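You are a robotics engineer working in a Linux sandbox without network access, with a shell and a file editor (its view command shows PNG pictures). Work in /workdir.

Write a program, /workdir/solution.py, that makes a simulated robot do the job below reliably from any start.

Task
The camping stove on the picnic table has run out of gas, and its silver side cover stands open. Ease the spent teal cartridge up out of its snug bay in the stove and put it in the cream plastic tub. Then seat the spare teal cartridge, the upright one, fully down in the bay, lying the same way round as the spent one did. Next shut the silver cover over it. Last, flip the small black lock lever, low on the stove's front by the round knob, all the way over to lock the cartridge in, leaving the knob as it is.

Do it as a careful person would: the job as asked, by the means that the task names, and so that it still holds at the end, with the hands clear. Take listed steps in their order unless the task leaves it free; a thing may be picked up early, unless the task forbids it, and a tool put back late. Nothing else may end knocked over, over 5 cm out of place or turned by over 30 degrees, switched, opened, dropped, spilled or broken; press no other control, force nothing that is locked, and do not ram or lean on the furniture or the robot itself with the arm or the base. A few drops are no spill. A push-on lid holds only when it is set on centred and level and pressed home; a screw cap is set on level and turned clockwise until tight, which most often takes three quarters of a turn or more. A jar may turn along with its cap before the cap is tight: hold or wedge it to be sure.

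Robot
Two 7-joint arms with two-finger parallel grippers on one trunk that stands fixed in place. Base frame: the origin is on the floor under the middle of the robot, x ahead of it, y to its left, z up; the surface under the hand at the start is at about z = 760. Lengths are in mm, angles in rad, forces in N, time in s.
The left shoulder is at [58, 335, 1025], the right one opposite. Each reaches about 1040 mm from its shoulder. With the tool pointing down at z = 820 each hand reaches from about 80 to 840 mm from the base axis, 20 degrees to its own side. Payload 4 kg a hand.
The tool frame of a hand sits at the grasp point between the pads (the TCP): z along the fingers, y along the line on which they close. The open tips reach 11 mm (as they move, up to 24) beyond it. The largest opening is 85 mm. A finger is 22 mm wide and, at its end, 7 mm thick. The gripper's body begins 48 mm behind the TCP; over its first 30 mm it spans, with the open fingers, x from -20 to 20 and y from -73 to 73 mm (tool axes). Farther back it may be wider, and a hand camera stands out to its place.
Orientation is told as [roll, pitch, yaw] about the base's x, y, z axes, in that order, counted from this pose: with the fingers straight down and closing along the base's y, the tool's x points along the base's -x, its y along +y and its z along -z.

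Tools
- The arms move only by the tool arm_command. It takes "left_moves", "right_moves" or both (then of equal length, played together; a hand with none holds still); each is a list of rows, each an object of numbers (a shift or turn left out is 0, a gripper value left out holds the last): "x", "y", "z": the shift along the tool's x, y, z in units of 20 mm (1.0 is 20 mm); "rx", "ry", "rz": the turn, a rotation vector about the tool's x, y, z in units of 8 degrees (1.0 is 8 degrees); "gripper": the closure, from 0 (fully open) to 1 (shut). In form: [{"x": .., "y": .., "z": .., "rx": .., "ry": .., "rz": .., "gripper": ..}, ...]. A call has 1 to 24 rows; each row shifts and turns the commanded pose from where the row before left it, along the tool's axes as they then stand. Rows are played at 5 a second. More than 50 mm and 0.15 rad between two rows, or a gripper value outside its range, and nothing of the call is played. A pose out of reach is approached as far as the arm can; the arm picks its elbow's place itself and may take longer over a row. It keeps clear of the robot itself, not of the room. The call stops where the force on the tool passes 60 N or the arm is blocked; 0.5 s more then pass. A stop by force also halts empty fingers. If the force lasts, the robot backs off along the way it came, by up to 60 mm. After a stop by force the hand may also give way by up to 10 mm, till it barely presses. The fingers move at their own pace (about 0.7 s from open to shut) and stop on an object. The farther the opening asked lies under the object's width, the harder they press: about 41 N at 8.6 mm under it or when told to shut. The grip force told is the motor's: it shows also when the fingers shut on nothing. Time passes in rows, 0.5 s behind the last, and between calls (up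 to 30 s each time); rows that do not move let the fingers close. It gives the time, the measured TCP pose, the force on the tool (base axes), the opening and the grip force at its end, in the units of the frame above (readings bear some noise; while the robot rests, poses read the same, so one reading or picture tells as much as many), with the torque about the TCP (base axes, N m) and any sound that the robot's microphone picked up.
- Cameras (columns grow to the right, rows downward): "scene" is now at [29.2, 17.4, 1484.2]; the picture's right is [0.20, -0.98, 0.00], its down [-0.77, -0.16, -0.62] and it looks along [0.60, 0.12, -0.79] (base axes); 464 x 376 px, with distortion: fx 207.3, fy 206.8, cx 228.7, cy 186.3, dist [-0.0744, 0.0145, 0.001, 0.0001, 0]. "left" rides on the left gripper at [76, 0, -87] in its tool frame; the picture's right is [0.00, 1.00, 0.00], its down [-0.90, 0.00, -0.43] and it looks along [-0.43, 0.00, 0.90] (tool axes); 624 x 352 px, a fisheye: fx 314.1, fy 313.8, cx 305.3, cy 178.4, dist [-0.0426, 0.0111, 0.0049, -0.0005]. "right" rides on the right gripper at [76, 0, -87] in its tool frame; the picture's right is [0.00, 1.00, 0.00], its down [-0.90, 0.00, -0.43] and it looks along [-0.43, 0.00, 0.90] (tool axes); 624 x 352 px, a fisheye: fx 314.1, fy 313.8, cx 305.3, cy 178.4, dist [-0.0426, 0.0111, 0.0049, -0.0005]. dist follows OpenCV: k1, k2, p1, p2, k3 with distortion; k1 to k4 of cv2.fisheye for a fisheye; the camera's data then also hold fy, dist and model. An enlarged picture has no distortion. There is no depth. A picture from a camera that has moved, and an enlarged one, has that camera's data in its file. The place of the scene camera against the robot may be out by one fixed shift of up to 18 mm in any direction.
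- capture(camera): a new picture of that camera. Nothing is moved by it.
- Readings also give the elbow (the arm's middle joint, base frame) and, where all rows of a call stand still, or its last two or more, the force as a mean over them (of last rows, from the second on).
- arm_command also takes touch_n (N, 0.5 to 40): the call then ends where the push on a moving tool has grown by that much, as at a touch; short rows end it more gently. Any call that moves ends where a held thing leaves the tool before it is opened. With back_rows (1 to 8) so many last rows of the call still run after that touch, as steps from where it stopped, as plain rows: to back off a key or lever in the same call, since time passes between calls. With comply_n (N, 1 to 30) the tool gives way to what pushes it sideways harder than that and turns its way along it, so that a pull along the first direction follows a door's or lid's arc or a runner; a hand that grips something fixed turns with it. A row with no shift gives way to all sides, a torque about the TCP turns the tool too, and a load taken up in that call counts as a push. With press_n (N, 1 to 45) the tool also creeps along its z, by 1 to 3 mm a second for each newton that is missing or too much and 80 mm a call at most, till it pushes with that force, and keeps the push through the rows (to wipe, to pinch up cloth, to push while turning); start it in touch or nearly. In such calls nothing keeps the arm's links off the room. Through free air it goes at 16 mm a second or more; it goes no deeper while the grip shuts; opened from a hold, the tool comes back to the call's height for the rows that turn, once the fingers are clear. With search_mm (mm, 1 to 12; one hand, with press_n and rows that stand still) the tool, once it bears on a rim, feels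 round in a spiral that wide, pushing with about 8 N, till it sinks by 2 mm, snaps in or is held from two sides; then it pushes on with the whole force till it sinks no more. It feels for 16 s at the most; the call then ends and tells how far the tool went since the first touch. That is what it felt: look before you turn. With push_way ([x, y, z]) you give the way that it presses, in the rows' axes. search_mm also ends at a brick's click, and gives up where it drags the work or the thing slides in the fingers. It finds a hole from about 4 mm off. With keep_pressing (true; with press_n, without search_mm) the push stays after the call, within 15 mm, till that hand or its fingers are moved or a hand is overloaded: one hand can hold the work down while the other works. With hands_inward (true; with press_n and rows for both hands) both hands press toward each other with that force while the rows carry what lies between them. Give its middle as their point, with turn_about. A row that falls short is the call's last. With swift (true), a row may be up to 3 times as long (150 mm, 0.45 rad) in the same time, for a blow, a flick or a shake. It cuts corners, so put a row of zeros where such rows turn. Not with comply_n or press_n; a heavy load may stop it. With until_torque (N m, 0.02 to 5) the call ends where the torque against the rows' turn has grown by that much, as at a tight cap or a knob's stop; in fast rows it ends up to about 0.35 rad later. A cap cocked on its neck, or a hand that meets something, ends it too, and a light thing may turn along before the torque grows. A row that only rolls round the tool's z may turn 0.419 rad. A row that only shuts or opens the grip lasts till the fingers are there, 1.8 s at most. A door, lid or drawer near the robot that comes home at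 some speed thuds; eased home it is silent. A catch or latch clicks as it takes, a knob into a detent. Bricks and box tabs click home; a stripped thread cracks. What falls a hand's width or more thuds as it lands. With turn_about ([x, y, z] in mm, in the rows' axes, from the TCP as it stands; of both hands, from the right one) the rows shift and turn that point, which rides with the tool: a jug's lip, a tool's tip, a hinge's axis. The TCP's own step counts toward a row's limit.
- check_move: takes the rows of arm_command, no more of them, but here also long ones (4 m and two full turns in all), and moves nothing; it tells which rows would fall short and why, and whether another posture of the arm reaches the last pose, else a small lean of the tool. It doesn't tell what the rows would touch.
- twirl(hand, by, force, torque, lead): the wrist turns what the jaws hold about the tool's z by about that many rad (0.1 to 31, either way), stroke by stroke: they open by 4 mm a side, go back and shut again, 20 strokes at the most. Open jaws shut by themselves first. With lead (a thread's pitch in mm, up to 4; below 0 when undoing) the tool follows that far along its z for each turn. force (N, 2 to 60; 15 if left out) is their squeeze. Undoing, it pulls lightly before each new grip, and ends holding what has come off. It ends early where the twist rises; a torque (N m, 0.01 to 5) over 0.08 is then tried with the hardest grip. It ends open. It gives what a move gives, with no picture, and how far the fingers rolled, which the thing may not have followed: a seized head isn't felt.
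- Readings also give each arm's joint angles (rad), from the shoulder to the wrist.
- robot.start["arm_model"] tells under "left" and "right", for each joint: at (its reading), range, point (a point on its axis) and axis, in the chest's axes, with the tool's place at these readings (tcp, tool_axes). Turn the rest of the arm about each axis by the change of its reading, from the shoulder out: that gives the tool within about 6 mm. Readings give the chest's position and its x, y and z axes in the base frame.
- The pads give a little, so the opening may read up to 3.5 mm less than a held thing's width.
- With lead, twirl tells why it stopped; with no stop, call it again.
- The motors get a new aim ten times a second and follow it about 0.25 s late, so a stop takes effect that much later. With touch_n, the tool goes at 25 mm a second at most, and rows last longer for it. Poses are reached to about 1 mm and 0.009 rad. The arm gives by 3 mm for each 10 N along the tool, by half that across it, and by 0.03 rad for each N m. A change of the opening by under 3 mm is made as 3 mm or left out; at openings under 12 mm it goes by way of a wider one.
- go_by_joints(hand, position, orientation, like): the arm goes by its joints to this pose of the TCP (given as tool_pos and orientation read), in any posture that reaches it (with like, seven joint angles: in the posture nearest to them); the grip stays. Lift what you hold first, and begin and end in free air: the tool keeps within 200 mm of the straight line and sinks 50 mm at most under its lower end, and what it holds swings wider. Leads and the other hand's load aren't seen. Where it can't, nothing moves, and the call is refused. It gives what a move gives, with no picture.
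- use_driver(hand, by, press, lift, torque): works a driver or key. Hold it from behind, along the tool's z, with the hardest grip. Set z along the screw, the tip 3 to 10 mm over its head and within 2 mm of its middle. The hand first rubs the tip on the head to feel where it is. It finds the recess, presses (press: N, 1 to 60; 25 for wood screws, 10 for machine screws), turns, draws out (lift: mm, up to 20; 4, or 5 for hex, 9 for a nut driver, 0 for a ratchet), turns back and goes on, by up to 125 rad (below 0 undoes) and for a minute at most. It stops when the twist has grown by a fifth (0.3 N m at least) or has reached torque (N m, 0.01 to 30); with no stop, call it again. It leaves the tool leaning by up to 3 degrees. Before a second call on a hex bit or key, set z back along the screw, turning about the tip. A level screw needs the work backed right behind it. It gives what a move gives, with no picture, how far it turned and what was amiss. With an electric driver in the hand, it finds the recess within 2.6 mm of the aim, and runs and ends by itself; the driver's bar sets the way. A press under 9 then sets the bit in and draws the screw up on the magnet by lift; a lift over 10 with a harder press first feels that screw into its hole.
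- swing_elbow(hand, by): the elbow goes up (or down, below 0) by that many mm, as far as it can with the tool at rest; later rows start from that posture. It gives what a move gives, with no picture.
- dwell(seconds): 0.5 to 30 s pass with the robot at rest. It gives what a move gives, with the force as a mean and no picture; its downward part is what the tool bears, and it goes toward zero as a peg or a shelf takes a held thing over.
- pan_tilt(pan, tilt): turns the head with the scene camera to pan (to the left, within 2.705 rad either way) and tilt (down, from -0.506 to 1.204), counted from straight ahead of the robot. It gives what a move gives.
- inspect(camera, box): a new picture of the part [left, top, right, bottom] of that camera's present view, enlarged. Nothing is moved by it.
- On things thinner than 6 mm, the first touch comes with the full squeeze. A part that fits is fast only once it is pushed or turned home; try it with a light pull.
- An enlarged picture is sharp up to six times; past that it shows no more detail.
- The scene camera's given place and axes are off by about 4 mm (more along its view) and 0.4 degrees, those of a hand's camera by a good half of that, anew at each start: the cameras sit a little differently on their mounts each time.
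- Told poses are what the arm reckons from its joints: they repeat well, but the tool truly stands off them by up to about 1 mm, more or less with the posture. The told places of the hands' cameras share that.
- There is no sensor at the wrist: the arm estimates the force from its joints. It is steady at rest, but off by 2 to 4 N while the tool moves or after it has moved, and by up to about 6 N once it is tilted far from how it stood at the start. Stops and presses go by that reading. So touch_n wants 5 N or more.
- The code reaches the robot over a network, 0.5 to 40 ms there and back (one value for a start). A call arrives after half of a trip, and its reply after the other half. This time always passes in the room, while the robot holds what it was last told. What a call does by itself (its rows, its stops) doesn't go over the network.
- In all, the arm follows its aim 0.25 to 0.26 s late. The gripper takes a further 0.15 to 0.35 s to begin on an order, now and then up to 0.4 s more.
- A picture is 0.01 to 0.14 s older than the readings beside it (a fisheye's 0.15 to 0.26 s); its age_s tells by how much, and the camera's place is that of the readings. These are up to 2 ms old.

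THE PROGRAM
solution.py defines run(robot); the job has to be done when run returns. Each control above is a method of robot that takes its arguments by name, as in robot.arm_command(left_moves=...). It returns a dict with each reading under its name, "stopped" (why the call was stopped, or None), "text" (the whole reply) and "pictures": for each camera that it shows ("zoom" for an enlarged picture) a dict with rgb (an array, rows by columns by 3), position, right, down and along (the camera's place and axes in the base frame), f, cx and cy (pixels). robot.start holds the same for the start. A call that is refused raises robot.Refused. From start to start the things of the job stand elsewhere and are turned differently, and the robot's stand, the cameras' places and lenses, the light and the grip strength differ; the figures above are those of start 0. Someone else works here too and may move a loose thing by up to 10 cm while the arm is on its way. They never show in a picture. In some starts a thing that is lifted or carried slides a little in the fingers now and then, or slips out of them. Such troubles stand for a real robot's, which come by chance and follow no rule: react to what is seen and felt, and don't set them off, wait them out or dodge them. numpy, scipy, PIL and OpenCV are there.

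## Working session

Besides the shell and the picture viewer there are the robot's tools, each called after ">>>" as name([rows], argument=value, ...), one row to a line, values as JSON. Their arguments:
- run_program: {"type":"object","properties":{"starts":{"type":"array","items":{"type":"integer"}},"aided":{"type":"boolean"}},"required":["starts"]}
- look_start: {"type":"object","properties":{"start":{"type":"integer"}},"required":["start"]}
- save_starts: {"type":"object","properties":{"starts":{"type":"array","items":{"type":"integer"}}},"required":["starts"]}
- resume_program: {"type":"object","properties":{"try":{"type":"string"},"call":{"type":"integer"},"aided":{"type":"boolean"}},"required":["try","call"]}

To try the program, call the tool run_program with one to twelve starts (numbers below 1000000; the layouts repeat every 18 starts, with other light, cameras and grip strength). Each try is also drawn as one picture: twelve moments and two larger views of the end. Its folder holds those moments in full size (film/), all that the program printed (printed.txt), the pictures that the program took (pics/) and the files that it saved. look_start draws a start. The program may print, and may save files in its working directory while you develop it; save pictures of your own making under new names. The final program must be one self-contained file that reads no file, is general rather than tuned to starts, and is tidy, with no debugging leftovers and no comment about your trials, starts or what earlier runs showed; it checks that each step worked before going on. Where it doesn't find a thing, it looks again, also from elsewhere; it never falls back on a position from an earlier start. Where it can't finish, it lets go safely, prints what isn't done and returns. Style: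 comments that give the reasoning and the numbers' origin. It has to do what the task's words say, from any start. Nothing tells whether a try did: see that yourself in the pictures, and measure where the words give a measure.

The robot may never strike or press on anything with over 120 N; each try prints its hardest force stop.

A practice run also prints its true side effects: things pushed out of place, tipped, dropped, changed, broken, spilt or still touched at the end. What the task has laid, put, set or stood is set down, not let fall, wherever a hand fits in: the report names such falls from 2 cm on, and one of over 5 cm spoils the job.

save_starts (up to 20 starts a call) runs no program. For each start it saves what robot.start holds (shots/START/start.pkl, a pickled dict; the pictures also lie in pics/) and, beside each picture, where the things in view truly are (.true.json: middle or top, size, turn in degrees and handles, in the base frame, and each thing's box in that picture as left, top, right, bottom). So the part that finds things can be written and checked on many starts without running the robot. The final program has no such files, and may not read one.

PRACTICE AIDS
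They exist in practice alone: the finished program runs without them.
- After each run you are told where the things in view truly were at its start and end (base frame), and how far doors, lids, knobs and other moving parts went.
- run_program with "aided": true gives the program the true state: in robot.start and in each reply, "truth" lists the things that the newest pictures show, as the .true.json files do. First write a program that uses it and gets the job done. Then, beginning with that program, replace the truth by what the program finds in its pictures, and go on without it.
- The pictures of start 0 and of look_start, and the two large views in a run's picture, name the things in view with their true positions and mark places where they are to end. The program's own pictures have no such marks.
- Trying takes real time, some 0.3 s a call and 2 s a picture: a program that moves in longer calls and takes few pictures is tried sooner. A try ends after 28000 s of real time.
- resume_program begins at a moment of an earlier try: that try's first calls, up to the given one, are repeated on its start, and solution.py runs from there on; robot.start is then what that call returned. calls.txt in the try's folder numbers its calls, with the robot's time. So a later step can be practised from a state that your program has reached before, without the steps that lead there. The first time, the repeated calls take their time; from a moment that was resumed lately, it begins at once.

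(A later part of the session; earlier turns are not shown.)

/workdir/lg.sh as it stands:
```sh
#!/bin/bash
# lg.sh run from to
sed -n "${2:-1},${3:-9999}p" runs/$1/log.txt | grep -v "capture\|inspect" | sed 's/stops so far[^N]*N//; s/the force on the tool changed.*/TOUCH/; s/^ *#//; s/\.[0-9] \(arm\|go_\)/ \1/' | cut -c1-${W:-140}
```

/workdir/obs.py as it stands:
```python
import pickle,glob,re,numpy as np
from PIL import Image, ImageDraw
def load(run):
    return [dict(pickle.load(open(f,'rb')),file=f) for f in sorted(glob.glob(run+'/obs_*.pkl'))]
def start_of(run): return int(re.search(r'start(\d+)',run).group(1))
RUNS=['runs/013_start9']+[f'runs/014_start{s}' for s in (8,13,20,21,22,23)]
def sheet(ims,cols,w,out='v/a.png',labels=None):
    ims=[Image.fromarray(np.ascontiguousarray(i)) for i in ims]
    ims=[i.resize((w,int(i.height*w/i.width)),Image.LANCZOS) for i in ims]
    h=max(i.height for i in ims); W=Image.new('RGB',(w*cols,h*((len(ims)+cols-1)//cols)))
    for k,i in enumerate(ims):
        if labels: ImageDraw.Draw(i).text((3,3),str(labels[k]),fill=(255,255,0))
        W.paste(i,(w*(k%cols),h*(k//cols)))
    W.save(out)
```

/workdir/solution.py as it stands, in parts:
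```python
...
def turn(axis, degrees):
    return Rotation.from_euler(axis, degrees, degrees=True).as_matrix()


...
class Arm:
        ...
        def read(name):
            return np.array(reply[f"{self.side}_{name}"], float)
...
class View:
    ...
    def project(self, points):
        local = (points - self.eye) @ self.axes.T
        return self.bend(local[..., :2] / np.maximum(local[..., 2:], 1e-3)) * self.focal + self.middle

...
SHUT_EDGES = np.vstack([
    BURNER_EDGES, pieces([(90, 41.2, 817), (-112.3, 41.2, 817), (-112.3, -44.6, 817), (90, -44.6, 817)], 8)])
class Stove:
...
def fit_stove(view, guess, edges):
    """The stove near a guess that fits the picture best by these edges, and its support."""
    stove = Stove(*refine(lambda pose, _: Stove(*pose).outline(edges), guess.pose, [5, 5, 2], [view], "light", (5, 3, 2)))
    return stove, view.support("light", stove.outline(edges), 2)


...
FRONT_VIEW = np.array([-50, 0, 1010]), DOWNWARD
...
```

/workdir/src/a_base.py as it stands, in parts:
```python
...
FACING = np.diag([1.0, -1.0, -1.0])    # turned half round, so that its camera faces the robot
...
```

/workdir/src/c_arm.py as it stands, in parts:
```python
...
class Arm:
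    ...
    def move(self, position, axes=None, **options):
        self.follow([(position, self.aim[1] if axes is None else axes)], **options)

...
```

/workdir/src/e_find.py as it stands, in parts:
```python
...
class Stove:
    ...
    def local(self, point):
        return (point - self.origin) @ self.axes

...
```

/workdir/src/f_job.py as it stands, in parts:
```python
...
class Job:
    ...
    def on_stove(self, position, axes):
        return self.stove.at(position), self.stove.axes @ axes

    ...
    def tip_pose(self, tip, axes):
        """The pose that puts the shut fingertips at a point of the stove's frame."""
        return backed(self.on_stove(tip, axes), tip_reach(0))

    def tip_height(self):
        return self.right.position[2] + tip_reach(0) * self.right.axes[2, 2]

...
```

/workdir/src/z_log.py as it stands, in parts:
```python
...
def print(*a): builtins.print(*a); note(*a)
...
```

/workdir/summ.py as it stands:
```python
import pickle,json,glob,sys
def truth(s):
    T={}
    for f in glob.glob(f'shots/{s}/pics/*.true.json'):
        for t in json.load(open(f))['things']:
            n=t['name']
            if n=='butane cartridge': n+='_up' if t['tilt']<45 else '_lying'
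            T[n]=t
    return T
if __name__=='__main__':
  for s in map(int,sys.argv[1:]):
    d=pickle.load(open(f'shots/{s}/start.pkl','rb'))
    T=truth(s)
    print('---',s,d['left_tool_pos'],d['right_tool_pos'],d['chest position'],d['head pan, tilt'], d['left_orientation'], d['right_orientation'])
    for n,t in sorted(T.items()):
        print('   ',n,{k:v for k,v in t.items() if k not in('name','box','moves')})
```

View /workdir/v/a.png

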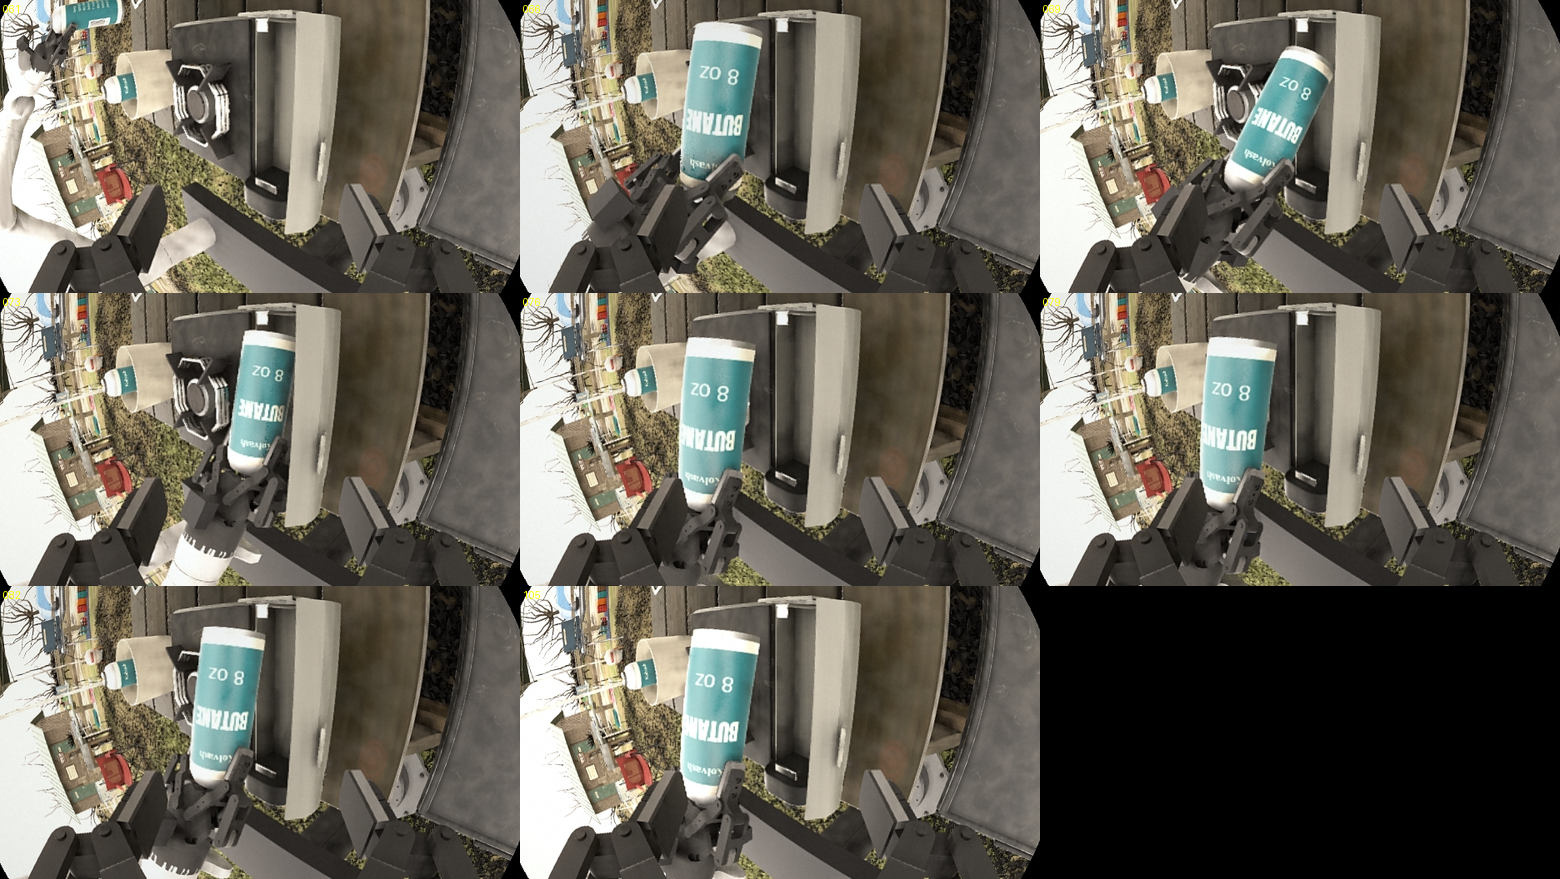

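```bash
cd /workdir; cat t_state.py; n=$(grep -n "laid" runs/028_start109/log.txt | head -1 | cut -d: -f1); W=150 ./lg.sh 028_start109 $((n-8)) 999; ls runs/028_start109 runs/028_start109/film
```

```text
src=open('solution.py').read().split('# ---- development')[0]; exec(src); note=lambda *a:0
import pickle,time,rect,warnings; warnings.simplefilter('ignore')
from summ import truth
np.set_printoptions(precision=2,suppress=True,linewidth=160)
class Fake:
    Refused=KeyError
def state(s,obsfile=None):
    rb=Fake(); rb.start=pickle.load(open(f'shots/{s}/start.pkl','rb')); T=truth(s); o=rect.bay(s)
    J=Job(rb); J.stove=Stove(*o[:2],0); J.tub=np.array(T['mixing tub']['centre'])*[1,1,0]; J.pot=o+[268,221,0]; J.surveyed=True
    J.cans=dict(spent=Can(o+[88,-5,809],[-1,0,0]),spare=Can(np.array(T['butane cartridge_up']['centre'])-91*UP,UP))
    J.spare_place=J.cans['spare'].base
    if obsfile:
        rd=dict(pickle.load(open(obsfile,'rb'))['rd'],stopped=None,text='')
        for a in (J.left,J.right): a.take(rd); a.aim=a.position,a.axes
    return J
67 113 arm l 483.1 -132.0 917.2 o 0 -24 0 F 0.3 -1.0 -3.7 gap 65.6 35
stove [-0.15  0.46 -0.56] 0.63 85
grip [-14.35   0.    18.71] 34.2 0.77 was [-14.52   0.    19.16]
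70 115 arm l 483.1 -132.5 912.6 o 0 -23 -1 F -0.5 -1.4 -2.8 gap 65.6 35
71 119 arm l 482.6 -132.3 836.0 o 0 -24 -1 F -1.0 -0.1 4.1 gap 65.6 35
grip [-15.33   0.    18.27] 32.7 0.48 was [-14.35   0.    18.71]
laid [-0.52 -0.01 -1.31] -2.333377775695975 825.4017714911046 [-0.99  0.01  0.16]
74 122 arm l 482.3 -132.4 836.1 o 1 -23 -1 F -0.7 0.6 -1.2 gap 78.0 0
75 124 arm l 446.6 -132.4 914.9 o 0 -23 -1 F -0.6 -0.7 -0.5 gap 78.3 0
76 125 arm l 415.7 -131.9 988.1 o 0 -23 -1 F -0.2 -0.3 -0.2 gap 78.0 0
77 126 arm l 415.8 -131.9 988.1 o 0 -23 -1 F -0.4 -0.5 0.1 gap 85.3 0
78 129 go_ l 542.9 334.5 1061.4 o 1 -16 77 F -1.4 -0.6 -1.3 gap 85.3 0
79 132 go_ l 329.1 619.8 1150.2 o 0 0 150 F -0.4 -1.0 -0.7 gap 85.3 0
80 135 go_ r 531.4 -132.1 1010.1 o 0 0 180 F -0.5 0.4 0.1 gap 85.3 0
stove [ 0.09 -1.96  0.45] 0.84 151
bay [ 87.87   2.22 809.  ] 0.94
located spare [ 503.26 -132.22  809.  ] [-1.  0.  0.]
83 138 arm r 531.2 -132.3 1009.8 o 0 0 180 F -2.3 1.2 0.4 gap 0.0 27
84 141 arm r 503.3 -132.0 883.4 o 0 0 -180 F -1.1 -0.3 1.5 gap 0.0 28
85 146 arm r 503.7 -132.0 864.9 o 0 0 180 F -3.2 -1.3 11.4 gap 0.0 25
86 148 arm r 503.5 -131.7 864.9 o 0 0 180 F 1.3 -0.9 1.9 gap 0.0 27  TOUCH
press 15 -1.6 True [ 1.3 -0.9  1.9]
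87 150 arm r 503.1 -133.0 921.3 o 0 0 180 F -1.0 0.6 -1.7 gap 0.0 27
88 151 arm r 502.6 -133.2 1001.3 o 0 0 180 F -1.2 3.3 -0.2 gap 0.0 27
89 153 arm r 502.7 -133.1 1001.1 o 0 0 180 F -1.3 3.2 -0.1 gap 85.3 0
90 154 go_ r 531.6 -134.6 1010.2 o 0 0 180 F -1.4 0.8 -0.6 gap 85.3 0
stove [-0.47 -0.   -0.28] 0.84 80
93 156 arm r 531.2 -134.5 1010.6 o 0 0 180 F -1.5 0.8 -0.4 gap 0.0 26
94 158 arm r 493.2 -278.2 986.8 o 0 0 180 F -0.5 3.4 0.0 gap 0.0 26
95 161 arm r 492.7 -278.7 932.7 o 0 0 180 F -1.6 0.8 2.3 gap 0.0 25
96 163 arm r 492.2 -278.5 887.3 o 0 0 180 F -0.6 1.6 1.2 gap 0.0 26
97 168 arm r 493.5 -121.3 898.4 o 0 0 180 F 0.8 -0.1 2.4 gap 0.0 26
98 169 arm r 493.4 -112.5 894.8 o 0 0 180 F 0.4 1.4 0.8 gap 0.0 26
99 174 arm r 493.9 -112.6 874.2 o 0 0 180 F -2.4 0.4 9.3 gap 0.0 25
100 177 arm r 494.3 -112.1 873.7 o 0 0 180 F -0.6 2.7 2.4 gap 0.0 26  TOUCH
press 15 -2.2 True [-0.6  2.7  2.4]
101 178 arm r 493.5 -112.9 932.6 o 0 0 180 F -0.9 0.4 -0.8 gap 0.0 26
102 180 arm r 494.2 -113.0 1012.4 o 0 0 180 F -1.3 0.5 1.0 gap 0.0 26
103 181 arm r 494.2 -113.0 1012.3 o 0 0 180 F -1.3 0.5 1.0 gap 85.3 0
104 190 go_ r 456.4 -134.5 1010.9 o 0 0 0 F -0.6 -0.3 1.1 gap 85.3 0
stove [ 1.13 -0.11  0.3 ] 0.88 141
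107 194 arm r 456.4 -134.5 1010.8 o 0 0 0 F -0.7 -0.3 1.1 gap 0.0 26
108 196 go_ r 328.5 -91.4 927.4 o -7 -10 1 F 1.6 0.7 2.0 gap 0.0 26
109 198 arm r 327.3 -91.3 844.6 o -7 -10 1 F 1.0 1.1 1.7 gap 0.0 26
110 203 arm r 326.9 -92.2 821.2 o -7 -10 1 F 0.8 1.5 4.1 gap 0.0 26
111 206 arm r 326.2 -92.0 816.7 o -7 -10 1 F 0.2 1.5 3.2 gap 0.0 26 heard: click  TOUCH
press 15 -0.6 True [0.2 1.5 3.2]
112 208 arm r 328.7 -92.2 881.9 o -7 -10 1 F -1.7 0.6 1.1 gap 0.0 26
113 209 arm r 316.2 -83.1 960.1 o -7 -10 1 F -0.4 0.7 1.8 gap 0.0 26
114 211 arm r 316.2 -83.0 960.3 o -7 -10 1 F 0.3 0.2 1.4 gap 85.3 0
115 215 go_ r 329.9 -620.1 1149.9 o 0 0 -120 F 0.6 1.9 0.3 gap 85.3 0
Done.
runs/028_start109:
calls.txt
film
film.png
log.txt
obs_004.pkl
obs_005.pkl
obs_008.pkl
obs_012.pkl
obs_014.pkl
obs_016.pkl
obs_037.pkl
obs_038.pkl
obs_046.pkl
obs_048.pkl
obs_051.pkl
obs_054.pkl
obs_062.pkl
obs_066.pkl
obs_069.pkl
obs_073.pkl
obs_082.pkl
obs_092.pkl
obs_106.pkl
pics
printed.txt
solution.py

runs/028_start109/film:
00_0s.png
01_16s.png
02_32s.png
03_48s.png
04_68s.png
05_85s.png
06_87s.png
07_105s.png
08_127s.png
09_154s.png
10_190s.png
11_215s.png
```

```bash
cd /workdir; cat src/e_find.py
```

```text
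# ---------------------------------------------------------------------------
# The things. Their sizes (mm) are measured from pictures and by touch.
# ---------------------------------------------------------------------------
CAN_RADIUS, CAN_LENGTH = 33.0, 182.0
LABEL = (17.5, 143.6)  # the teal label's ends, from the can's base
BALANCE = 88.0         # its centre of mass, from the base
NOZZLE = 188.0         # the middle of the brass nozzle, from the base

TUB_RADII, TUB_HEIGHT, TUB_FLOOR = (74.0, 84.0), 125.0, 764.0
POT_RADIUS, POT_LID_Z, POT_TOP = 91.0, 912.0, 952.0

# The stove's frame: the origin is on the floor under the middle of the bay,
# x runs along the bay from the knob to the clamp, y points to the burner.
BAY_FLOOR, WALL_TOP, BAY_HALF_WIDTH = 776.0, 816.5, 38.0
SEATED_Z = BAY_FLOOR + CAN_RADIUS
FRONT_LIP, BACK_LIP = -105.0, 99.0  # the tab and the clamp overhang the bay's ends
BURNER = np.array([-22.0, 160.3, 0.0])
HINGE = np.array([-12.0, -44.0, 818.0])  # on the cover's axis, level with its handle
COVER_TOP = np.array([-12.0, 22.0, 851.4])  # on the shut cover, toward its free edge
LEVER_END = np.array([-175.0, 40.0, 793.4])  # on the lever's end when it is down at its stop

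# The part of the table that the arms can work on, with some to spare.
WORK_LOW, WORK_HIGH = np.array([220.0, -450.0]), np.array([950.0, 800.0])


def within_reach(points):
    return np.all((points[..., :2] > WORK_LOW) & (points[..., :2] < WORK_HIGH), -1)


def grid(low, high, step):
    """Points on the floor, step apart."""
    x, y = np.meshgrid(*(np.arange(a, b + 1, step) for a, b in zip(low[:2], high[:2])))
    return np.column_stack([x.ravel(), y.ravel(), np.zeros(x.size)])


def bright_ring(outer, inner, z, sides):
    return np.vstack([pieces(polygon(z * UP, outer, sides), 20), pieces(polygon(z * UP, inner, sides)[::-1], 20)])


def bright_top(x0, x1, y0, y1, z, spacing):
    return pieces([(x0, y0, z), (x1, y0, z), (x1, y1, z), (x0, y1, z), (x0, y0, z)], spacing)


# What is bright on the dark stove: the burner's ring and its eight-sided wind shield.
BURNER_EDGES = BURNER + np.vstack([bright_ring(33.3, 26.6, 839, 16), bright_ring(70, 64.2, 846, 8)])
# While it is open: also the tab, the clamp, the bay's left wall and the foot of the cover.
OPEN_EDGES = np.vstack([
    BURNER_EDGES, bright_top(-118, FRONT_LIP, -20, 20, 836, 6), bright_top(BACK_LIP, 117, -8.6, 8.6, 846, 6),
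    pieces([(-100, 38, 816), (100, 38, 816)], 16), pieces([(100, 41.6, 816), (-100, 41.6, 816)], 16),
    pieces([(100, -46.7, 817), (-100, -46.7, 817)], 12)])
# When it is shut: the cover's sides and front end.
SHUT_EDGES = np.vstack([
    BURNER_EDGES, pieces([(90, 41.2, 817), (-112.3, 41.2, 817), (-112.3, -44.6, 817), (90, -44.6, 817)], 8)])


class Stove:
    def __init__(self, x, y, yaw):
        self.pose = np.array([x, y, yaw], float)
        self.origin, self.axes = np.array([x, y, 0.0]), turn("z", yaw)
        self.back, self.left = self.axes[:, 0], self.axes[:, 1]

    def at(self, *point):
        """A point of the stove's frame in the base frame."""
        return self.origin + self.axes @ np.ravel(point)

    def local(self, point):
        return (point - self.origin) @ self.axes

    def outline(self, edges=OPEN_EDGES):
        return self.origin + edges @ self.axes.T

    def obstacles(self):
        """Deck, valve housing with the knob, back wall, open cover and burner."""
        blocks = (([-154, -45, 700], [126, 285, 810]), ([-182, -45, 700], [-105, 45, 851]),
                  ([99, -42, 700], [126, 42, 847]), ([-115, -118, 700], [125, -74, 888]))
        return [Block(low, high, self.origin, self.axes) for low, high in blocks] + [Post(self.at(BURNER), 100, 856)]


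class Can:
    """A cartridge: the middle of its base, and its axis toward the nozzle."""

    def __init__(self, base, axis):
        self.base, self.axis = np.array(base, float), unit(axis)
        self.middle = self.at(CAN_LENGTH / 2)
        self.upright = self.axis[2] > 0.97

    def at(self, height):
        return self.base + height * self.axis

    def moved(self, shift, spin=np.eye(3)):
        """This can, turned about its middle and shifted."""
        return Can(self.middle + shift + spin @ (self.base - self.middle), spin @ self.axis)

    def carried(self, position, axes):
        """This can, given in a tool's frame, in the base frame."""
        return Can(position + axes @ self.base, axes @ self.axis)

    def relative(self, position, axes):
        """This can in a tool's frame."""
        return Can((self.base - position) @ axes, self.axis @ axes)

    def flipped(self):
        """The can that has its label in the same place, but its nozzle at the other end."""
        return Can(self.at(sum(LABEL)), -self.axis)

    def outline(self, view):
        return barrel(self.at(LABEL[0]), self.axis, LABEL[1] - LABEL[0], (CAN_RADIUS, CAN_RADIUS), view.eye)

    def balls(self):
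        return np.array([[*self.at(height), CAN_RADIUS + 4] for height in (22, 55, 90, 125, 158)])

    def obstacle(self):
        return Balls(self.balls()[:, :3], self.balls()[:, 3])


def find_stove(view, near, radius, edges):
    """The stove that is within a radius of where it was thought to be, and its support in the picture."""
    # The burner looks much the same however the stove is turned, so it is sought first.
    shifts = grid([-radius] * 2, [radius] * 2, 5)
    marks = view.support("light", near.outline(BURNER_EDGES[::2]) + shifts[:, None, None], 3)
    burner = near.at(BURNER) + shifts[marks.argmax()]
    guesses = [Stove(*(burner + shift - turn("z", yaw) @ BURNER)[:2], yaw)
               for yaw in near.pose[2] + np.arange(-22.5, 23, 1.5) for shift in grid([-3, -3], [3, 3], 3)]
    marks = view.support("light", np.array([guess.outline(edges) for guess in guesses]), 2)
    return fit_stove(view, guesses[marks.argmax()], edges)


def fit_stove(view, guess, edges):
    """The stove near a guess that fits the picture best by these edges, and its support."""
    stove = Stove(*refine(lambda pose, _: Stove(*pose).outline(edges), guess.pose, [5, 5, 2], [view], "light", (5, 3, 2)))
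    return stove, view.support("light", stove.outline(edges), 2)


def fit_can(view, guess, shifts, turns=(), spread=0):
    """The can near a guess that fits the teal label best, and its support.

    It may be off along the directions in shifts and about those in turns. With
    spread, starts up to that many mm and degrees away are tried as well.
    """
    def placed(values):
        twist = np.radians(values[len(shifts):]) @ np.reshape(turns, (-1, 3))
        return guess.moved(values[:len(shifts)] @ np.array(shifts), Rotation.from_rotvec(twist).as_matrix())

    def support(values, width):
        return view.support("teal", placed(values).outline(view), width)

    count = len(shifts) + len(turns)
    starts = [np.zeros(count)]
    if spread:
        scattered = np.random.default_rng(0).uniform(-spread, spread, (300, count))
        starts += sorted(scattered, key=lambda values: -support(values, 8))[:2]
    fits = [refine(lambda values, _: placed(values).outline(view), start, [10.0] * count, [view], "teal", (14, 7, 3, 2))
            for start in starts]
    best = max(fits, key=lambda values: support(values, 2))
    return placed(best), support(best, 2)


def nozzle_first(view, can):
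    """The can or its flipped twin, whichever has its nozzle where the picture shows brass."""
    def brass(one):
        return view.at("brass", one.at(NOZZLE) + np.mgrid[-6:7:2, -6:7:2, -6:7:2].reshape(3, -1).T).max()

    twins = can, can.flipped()
    if max(map(brass, twins)) > 1:
        return max(twins, key=brass)
    # No brass is seen: the nozzle is at the end that faces away.
    return min(twins, key=lambda one: one.axis @ (view.eye - one.middle))


def fit_free_can(view, guess):
    across = unit(np.cross(UP, guess.axis))
    return fit_can(view, guess, np.eye(3), [across, np.cross(guess.axis, across)])


def can_of_blob(view, blob):
    """The can that explains a patch of teal, whether it stands, lies or leans, and its support."""
    half = sum(LABEL) / 2
    foot = view.on_level(blob.mean(0), TABLE_Z + half) - half * UP
    standing = fit_can(view, Can(foot, UP), np.eye(3)[:2])
    if standing[1] > 0.75:
        return standing

    def lying(z, slope):
        points = view.on_level(blob, z)
        axis = unit(np.linalg.svd(points - points.mean(0), full_matrices=False)[2][0] + slope * UP)
        return Can(points.mean(0) - half * axis, axis)

    # Only a hand's camera is near enough to tell a can's height and slope from its outline.
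    level = lying((TABLE_Z + CAN_RADIUS + SEATED_Z) / 2, 0)
    if view.fisheye:
        fits = [fit_free_can(view, guess) for guess in (level, lying(SEATED_Z + 40, 0.7), lying(SEATED_Z + 40, -0.7))]
    else:
        fits = [fit_can(view, level, np.eye(3)[:2], [UP])]
    can, support = max(fits, key=lambda fit: fit[1])
    return standing if support < standing[1] + 0.1 else (nozzle_first(view, can), support)


def teal_patches(view):
    """The patches of teal over the work area that are large enough for a part of a label."""
    patches = []
    for blob in view.blobs("teal"):
        place = view.on_level(blob.mean(0), SEATED_Z + 20)
        area = len(blob) * (np.linalg.norm(place - view.eye) / view.focal[0]) ** 2
        if within_reach(place) and area > 500:  # a whole label shows up to 8000 mm2
            patches.append((place, blob))
    return patches


def tub_outline(foot, view):
    return barrel(np.array([foot[0], foot[1], TABLE_Z]), UP, TUB_HEIGHT, TUB_RADII, view.eye, hollow=True)


def find_tub(view, low, high):
    """Where between low and high the bright tub stands, and its support."""
    places = grid(low, high, 16)
    # Its near wall, half way up, is brighter than anything on the dark table.
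    wall = places + unit((view.eye - places) * [1, 1, 0]) * TUB_RADII[0] + (TABLE_Z + TUB_HEIGHT / 2) * UP
    places = places[np.argsort(-view.at("light", wall))[:600]]
    marks = view.support("light", np.array([tub_outline(place, view) for place in places]), 12)
    fits = [refine(tub_outline, place[:2], [15, 15], [view], "light", (16, 8, 4))
            for place in places[np.argsort(-marks)[:3]]]
    supports = [view.support("light", tub_outline(fit, view), 5) for fit in fits]
    return np.append(fits[np.argmax(supports)], 0), max(supports)


def find_pot(view):
    """Where the pot stands: a round grey lid with a red handle over its middle. None if there is none."""
    places = grid(WORK_LOW, WORK_HIGH, 5)
    places = places[view.at("red", places + (POT_TOP - 10) * UP) > 0.6]
    marks = view.support("light", pieces(polygon(POT_LID_Z * UP, POT_RADIUS, 24), 30) + places[:, None, None], 8)
    return places[marks.argmax()] if marks.max(initial=0) > 0.45 else None
```

```bash
cd /workdir; python3 -c "
from obs import *
from PIL import Image
o=load('runs/028_start109')+load('runs/028_start108')[-1:]
sel=[x for x in o if any(k in x['file'] for k in ('109/obs_092','109/obs_106','108/'))]
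ims=[x['pic']['rgb'] for x in sel]+[np.array(Image.open('runs/028_start109/film/'+f).convert('RGB')) for f in ('10_190s.png','11_215s.png')]
print([i.shape for i in ims])
sheet(ims,3,560)
"; for r in runs/028_start1*; do echo $r $(grep "^press" $r/log.txt | cut -d' ' -f2,3 | tr '\n' ';') $(grep "^bay" $r/log.txt | tail -1); done; cat runs/028_start109/calls.txt | sed -n 95,106p | cut -c1-200
```

```text
[(352, 624, 3), (352, 624, 3), (352, 624, 3), (400, 640, 3), (400, 640, 3)]
runs/028_start104 15 -1.8;15 -2.2;15 -0.9; bay [ 90.83 -0.95 809. ] 0.96
runs/028_start105 15 -1.7;15 -1.5;15 -0.6; bay [ 88.9 0.31 809. ] 0.95
runs/028_start106 bay [ 87.79 -5.06 809. ] 0.86
runs/028_start107 15 -1.7;15 -1.5;15 -1.1; bay [ 87.38 -0.64 809. ] 0.97
runs/028_start108 15 -1.4;15 -2.3;15 -1.1; bay [ 87.32 0.82 809. ] 0.95
runs/028_start109 15 -1.6;15 -2.2;15 -0.6; bay [ 87.87 2.22 809. ] 0.94
runs/028_start110 15 -1.2;15 -1.4;15 -0.9; bay [ 87.83 -0.46 809. ] 0.97
runs/028_start111 15 -1.9;15 -1.9;15 -0.5; bay [ 88.94 4.66 809. ] 0.98
runs/028_start112 15 -0.8;15 -1.4;15 -0.6; bay [ 86.55 -5.75 809. ] 0.88
runs/028_start113 15 -1.4;15 -1.1;15 -0.8; bay [ 88.46 0.11 809. ] 0.96
runs/028_start114 15 -1.7;15 -1.4;15 -0.6; bay [ 87.55 0.47 809. ] 0.97
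runs/028_start115 15 -1.4;15 -1.2;15 -0.6; bay [ 87.29 3.18 809. ] 0.93
95 161.0 s arm_command
96 163.3 s arm_command
97 168.6 s arm_command
98 169.3 s arm_command
99 174.6 s arm_command
100 177.2 s arm_command
101 178.5 s arm_command
102 180.4 s arm_command
103 181.9 s arm_command
104 190.5 s go_by_joints
105 191.5 s dwell
106 191.5 s capture
```

View /workdir/v/a.png

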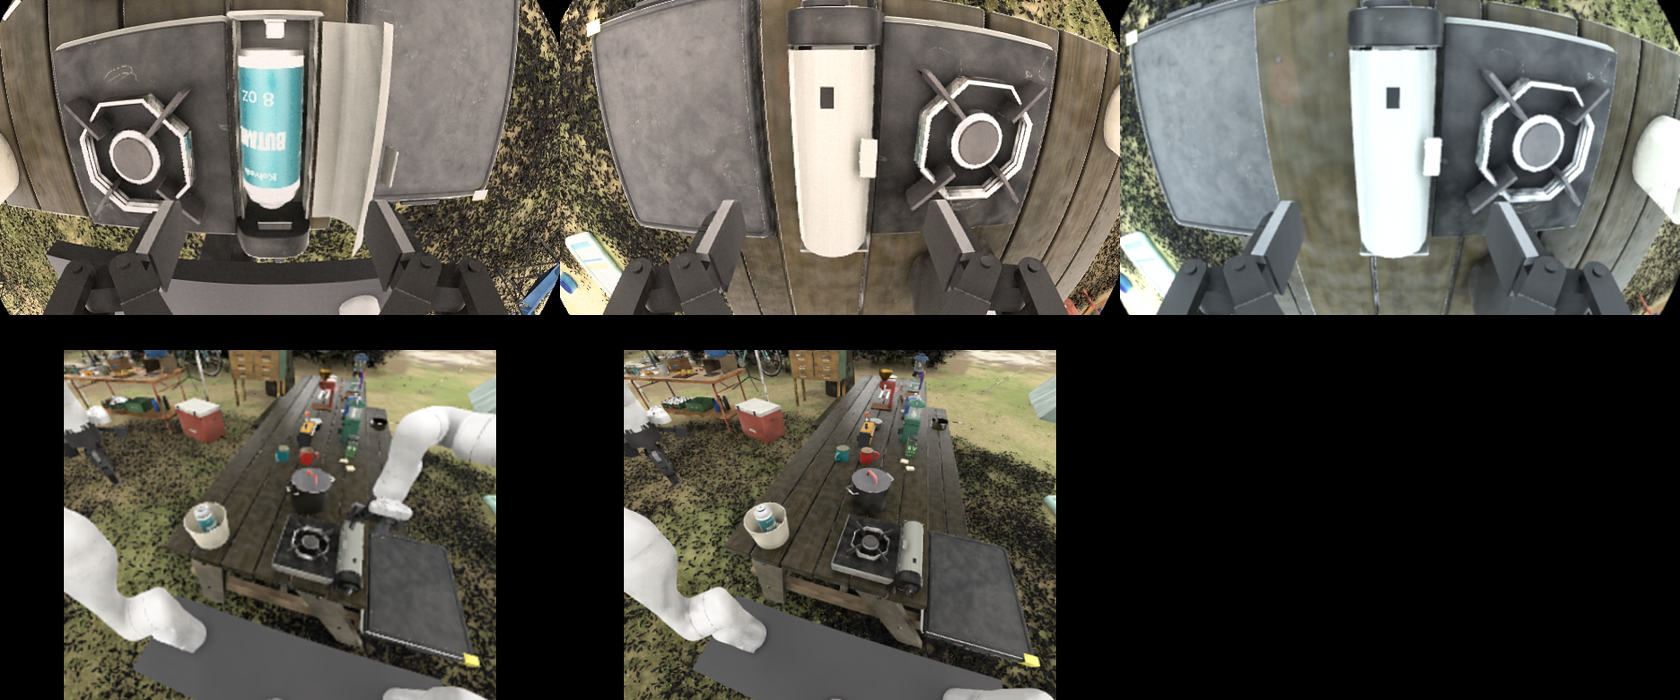

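```bash
cd /workdir; cat > t_cov.py <<'E'
src=open('solution.py').read().split('# ---- development')[0]; exec(src); note=lambda *a:0
from obs import *
import sys,re
ims=[];lab=[]
for r in sys.argv[1:]:
    o=load(r)[-1]; v=View(o['pic'])
    rd=o['rd']; p=np.array(rd['right_tool_pos']); yaw=np.degrees(rd['right_orientation'][2])
    g=Stove(*(p[:2]-(turn('z',yaw)@FRONT_VIEW[0])[:2]),yaw)
    st,sup=fit_stove(v,g,SHUT_EDGES)
    xs,ys=np.meshgrid(np.arange(60,-140,-0.5),np.arange(70,-70,-0.5),indexing='ij')
    pts=st.origin+np.stack([xs,ys,xs*0+822],-1)@st.axes.T
    uv=v.project(pts.reshape(-1,3)).reshape(*xs.shape,2).astype(np.float32)
    ims.append(cv2.remap(o['pic']['rgb'],uv[...,0],uv[...,1],cv2.INTER_CUBIC)); lab.append(r[-3:]+' %.2f'%sup)
sheet(ims,6,280,labels=lab)
E
python3 t_cov.py runs/028_start{104,105,108,109,111,115}; python3 -c "
from PIL import Image
im=Image.open('runs/028_start109/film.png'); print(im.size)
w,h=im.size
im.crop((0,int(h*0.55),w,h)).save('v/b.png')"
```

```text
(1280, 1000)
```

View /workdir/v/a.png

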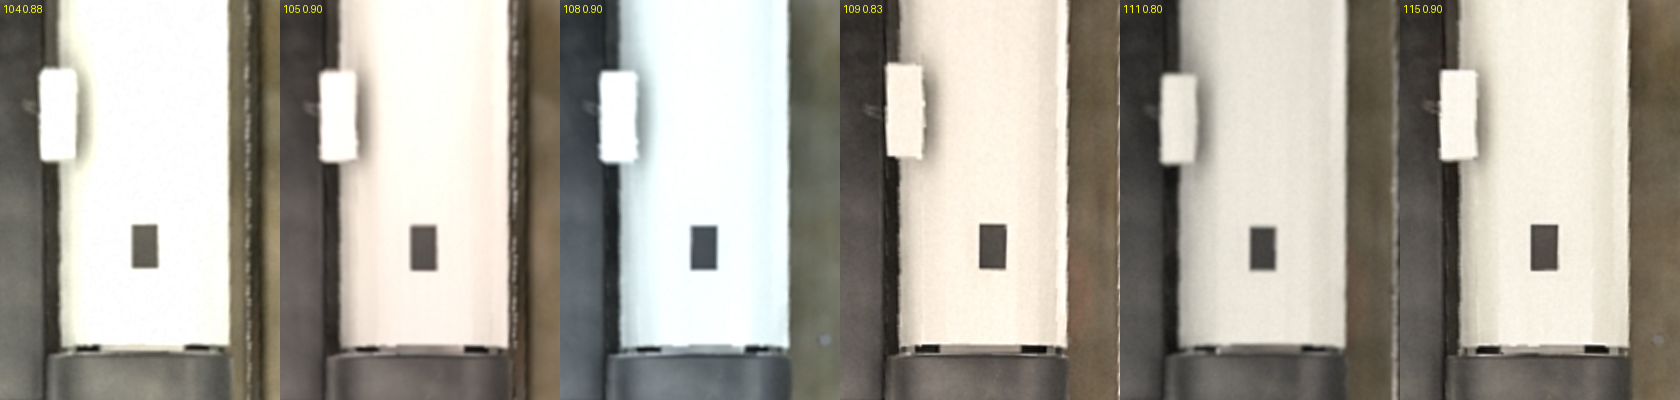

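View /workdir/v/b.png

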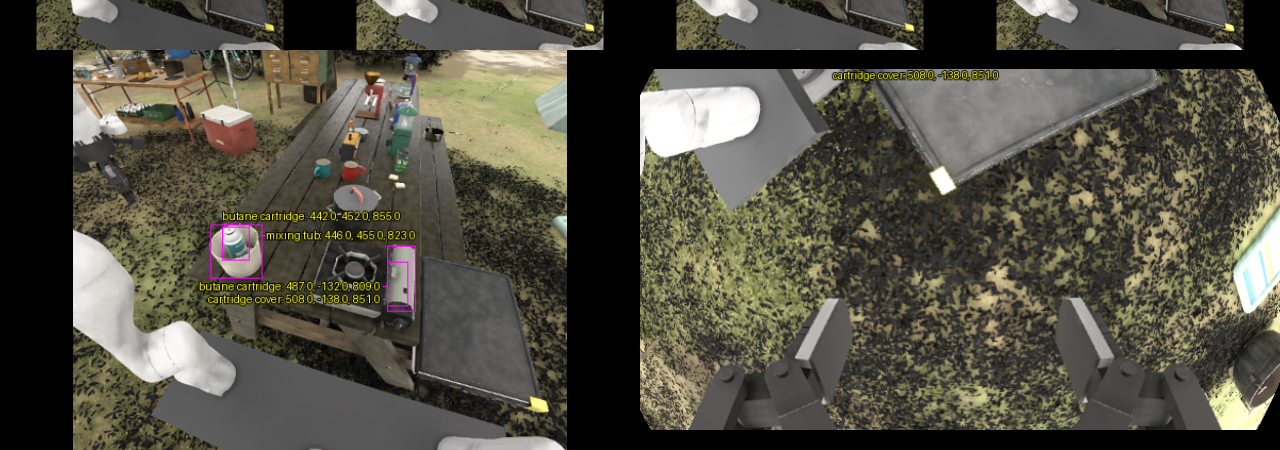

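```bash
cd /workdir; cat > solution.py <<'E'
def run(robot):
    r = robot.dwell(seconds=1)
    print(r['right_tool_pos'], r['right_wrist_force'])
E
```

```text
(no output)
```

>>> resume_program(try="028_start109", call=101)

```text
start 109: the program ran to its end; ended at 180 s after 1 calls; force stops 0; side effects: none; picture: runs/029_start109/film.png
truly, at the start (base frame, mm): butane cartridge middle [504.0, -141.0, 809.0], turned -90.0 degrees; mixing tub middle [446.0, 455.0, 823.0], turned -119.0 degrees; butane cartridge middle [692.0, 353.0, 851.0], turned -128.0 degrees; cartridge bay top [507.0, -136.0, 776.0], turned -90.0 degrees; cartridge cover middle [508.0, -225.0, 847.0], turned to 115.0 degrees (shut 0.0, open 115.0); cartridge lock lever middle [339.0, -97.0, 802.0], turned to 0.0 degrees (shut 0.0, open 50.0); stove knob middle [344.0, -143.0, 816.0], turned to 0.0 degrees (shut 0.0, open 160.0); cartridge clamp middle [622.0, -136.0, 816.0], slid to 0.0 (shut 0.0, open 43.0); butane stove middle [493.0, -16.0, 807.0], turned -90.0 degrees; pot lid middle [775.0, 85.0, 927.0], turned -135.0 degrees
truly, at the end (base frame, mm): butane cartridge middle [442.0, 452.0, 855.0], turned -12.0 degrees; mixing tub middle [446.0, 455.0, 823.0], turned -119.0 degrees; butane cartridge middle [504.0, -132.0, 809.0], turned 90.0 degrees; cartridge bay top [507.0, -136.0, 776.0], turned -90.0 degrees; cartridge cover middle [508.0, -138.0, 851.0], turned to 6.1 degrees (shut 0.0, open 115.0); cartridge lock lever middle [339.0, -97.0, 802.0], turned to 0.1 degrees (shut 0.0, open 50.0); cartridge clamp middle [622.0, -136.0, 816.0], slid to 0.1 (shut 0.0, open 43.0); butane stove middle [493.0, -16.0, 807.0], turned -90.0 degrees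; stove knob middle [344.0, -143.0, 816.0], turned to 0.0 degrees (shut 0.0, open 160.0); pot lid middle [775.0, 85.0, 927.0], turned -135.0 degrees; camp pot middle [775.0, 85.0, 835.0], turned -45.0 degrees
truly, parts that move: cartridge cover turns from 0 (shut) to 115 (open) degrees: 115 at the start, -0 to 115 on the way, 6.1 at the end; cartridge lock lever turns from 0 (shut) to 50 (open) degrees: 0 at the start, 0 to 0.1 on the way, 0.1 at the end; stove knob turns from 0 (shut) to 160 (open) degrees: 0 at the start, 0 to 0 on the way, 0 at the end; cartridge clamp slides from 0 (shut) to 43 (open) mm: 0 at the start, 0 to 0.1 on the way, 0.1 at the end
[493.9, -113.1, 932.5] [-0.5, 0.7, -0.7]
```

>>> resume_program(try="028_start109", call=100)

```text
start 109: the program ran to its end; ended at 179 s after 1 calls; force stops 0; side effects: stove cover is still touched; picture: runs/030_start109/film.png
truly, at the start (base frame, mm): butane cartridge middle [504.0, -141.0, 809.0], turned -90.0 degrees; mixing tub middle [446.0, 455.0, 823.0], turned -119.0 degrees; butane cartridge middle [692.0, 353.0, 851.0], turned -128.0 degrees; cartridge bay top [507.0, -136.0, 776.0], turned -90.0 degrees; cartridge cover middle [508.0, -225.0, 847.0], turned to 115.0 degrees (shut 0.0, open 115.0); cartridge lock lever middle [339.0, -97.0, 802.0], turned to 0.0 degrees (shut 0.0, open 50.0); stove knob middle [344.0, -143.0, 816.0], turned to 0.0 degrees (shut 0.0, open 160.0); cartridge clamp middle [622.0, -136.0, 816.0], slid to 0.0 (shut 0.0, open 43.0); butane stove middle [493.0, -16.0, 807.0], turned -90.0 degrees; pot lid middle [775.0, 85.0, 927.0], turned -135.0 degrees
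truly, at the end (base frame, mm): butane cartridge middle [442.0, 452.0, 855.0], turned -12.0 degrees; mixing tub middle [446.0, 455.0, 823.0], turned -119.0 degrees; butane cartridge middle [504.0, -132.0, 809.0], turned 90.0 degrees; cartridge bay top [507.0, -136.0, 776.0], turned -90.0 degrees; cartridge cover middle [508.0, -135.0, 846.0], turned to 0.2 degrees (shut 0.0, open 115.0); cartridge lock lever middle [339.0, -97.0, 802.0], turned to 0.1 degrees (shut 0.0, open 50.0); butane stove middle [493.0, -16.0, 807.0], turned -90.0 degrees; cartridge clamp middle [622.0, -136.0, 816.0], slid to 0.1 (shut 0.0, open 43.0); stove knob middle [344.0, -143.0, 816.0], turned to 0.0 degrees (shut 0.0, open 160.0); pot lid middle [775.0, 85.0, 927.0], turned -135.0 degrees; camp pot middle [775.0, 85.0, 835.0], turned -45.0 degrees
truly, parts that move: cartridge cover turns from 0 (shut) to 115 (open) degrees: 115 at the start, -0 to 115 on the way, 0.2 at the end; cartridge lock lever turns from 0 (shut) to 50 (open) degrees: 0 at the start, 0 to 0.1 on the way, 0.1 at the end; stove knob turns from 0 (shut) to 160 (open) degrees: 0 at the start, 0 to 0 on the way, 0 at the end; cartridge clamp slides from 0 (shut) to 43 (open) mm: 0 at the start, 0 to 0.1 on the way, 0.1 at the end
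[494.3, -112.3, 873.8] [-0.4, 3.2, 1.8]
```

```bash
cd /workdir; cat src/a_base.py src/b_kin.py src/c_arm.py src/d_view.py src/e_find.py src/f_job.py > solution.py; cat >> solution.py <<'E'

def note(*a): pass
def run(robot):
    J=Job(robot); J.stove=Stove(507,-136,0); r=J.right
    for x,y in ((50,12),(50,0),(50,22),(50,30),(-70,12),(-12,8),(-12,22),(-12,38)):
        r.move(*J.tip_pose(np.array([x,y,885.]),FACING),speed=80)
        r.move(*J.tip_pose(np.array([x,y,866.]),FACING),speed=80)
        r.move(*J.tip_pose(np.array([x,y,835.]),FACING),speed=5,touch=15)
        print(x,y,round(J.tip_height(),1),J.stove.local(r.position).round(1),r.force)
        r.move(*J.tip_pose(np.array([x,y,885.]),FACING),speed=80)
        if (x,y)==(50,12):
            r.move(*J.on_stove(np.array([-130,20,900.]),turn('y',-60)@FACING)) if False else None
E
```

```text
(no output)
```

>>> resume_program(try="028_start109", call=101)

```text
start 109: the program ran to its end; ended at 247 s after 34 calls; force stops 0; side effects: none; picture: runs/031_start109/film.png
truly, at the start (base frame, mm): butane cartridge middle [504.0, -141.0, 809.0], turned -90.0 degrees; mixing tub middle [446.0, 455.0, 823.0], turned -119.0 degrees; butane cartridge middle [692.0, 353.0, 851.0], turned -128.0 degrees; cartridge bay top [507.0, -136.0, 776.0], turned -90.0 degrees; cartridge cover middle [508.0, -225.0, 847.0], turned to 115.0 degrees (shut 0.0, open 115.0); cartridge lock lever middle [339.0, -97.0, 802.0], turned to 0.0 degrees (shut 0.0, open 50.0); stove knob middle [344.0, -143.0, 816.0], turned to 0.0 degrees (shut 0.0, open 160.0); cartridge clamp middle [622.0, -136.0, 816.0], slid to 0.0 (shut 0.0, open 43.0); butane stove middle [493.0, -16.0, 807.0], turned -90.0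 degrees; pot lid middle [775.0, 85.0, 927.0], turned -135.0 degrees
truly, at the end (base frame, mm): butane cartridge middle [442.0, 452.0, 855.0], turned -12.0 degrees; mixing tub middle [446.0, 455.0, 823.0], turned -119.0 degrees; cartridge cover middle [508.0, -135.0, 846.0], turned to -0.0 degrees (shut 0.0, open 115.0); butane stove middle [493.0, -16.0, 807.0], turned -90.0 degrees; stove knob middle [344.0, -143.0, 816.0], turned to 0.0 degrees (shut 0.0, open 160.0); pot lid middle [775.0, 85.0, 927.0], turned -135.0 degrees; camp pot middle [775.0, 85.0, 835.0], turned -45.0 degrees
truly, parts that move: cartridge cover turns from 0 (shut) to 115 (open) degrees: 115 at the start, -0 to 115 on the way, -0 at the end; cartridge lock lever turns from 0 (shut) to 50 (open) degrees: 0 at the start, 0 to 0 on the way, 0 at the end; stove knob turns from 0 (shut) to 160 (open) degrees: 0 at the start, 0 to 0 on the way, 0 at the end; cartridge clamp slides from 0 (shut) to 43 (open) mm: 0 at the start, 0 to 0 on the way, 0 at the end
50 12 854.0 [ 50.5  12.5 878.5] [-1.5  1.4  4.1]
50 0 855.3 [4.990e+01 5.000e-01 8.798e+02] [-1.   1.6  3.3]
50 22 848.9 [ 50.7  23.2 873.4] [-3.8 -1.1 23.9]
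50 30 843.0 [ 50.7  31.8 867.5] [-3.8 -0.2 16.1]
-70 12 853.9 [-70.   12.4 878.4] [-0.4  0.2  5. ]
-12 8 854.8 [-12.    7.3 879.3] [-0.6  2.   2.9]
-12 22 850.0 [-12.   23.2 874.5] [0.6 1.  4.2]
-12 38 851.2 [-12.3  37.2 875.7] [-1.4  0.9  3.1]
```

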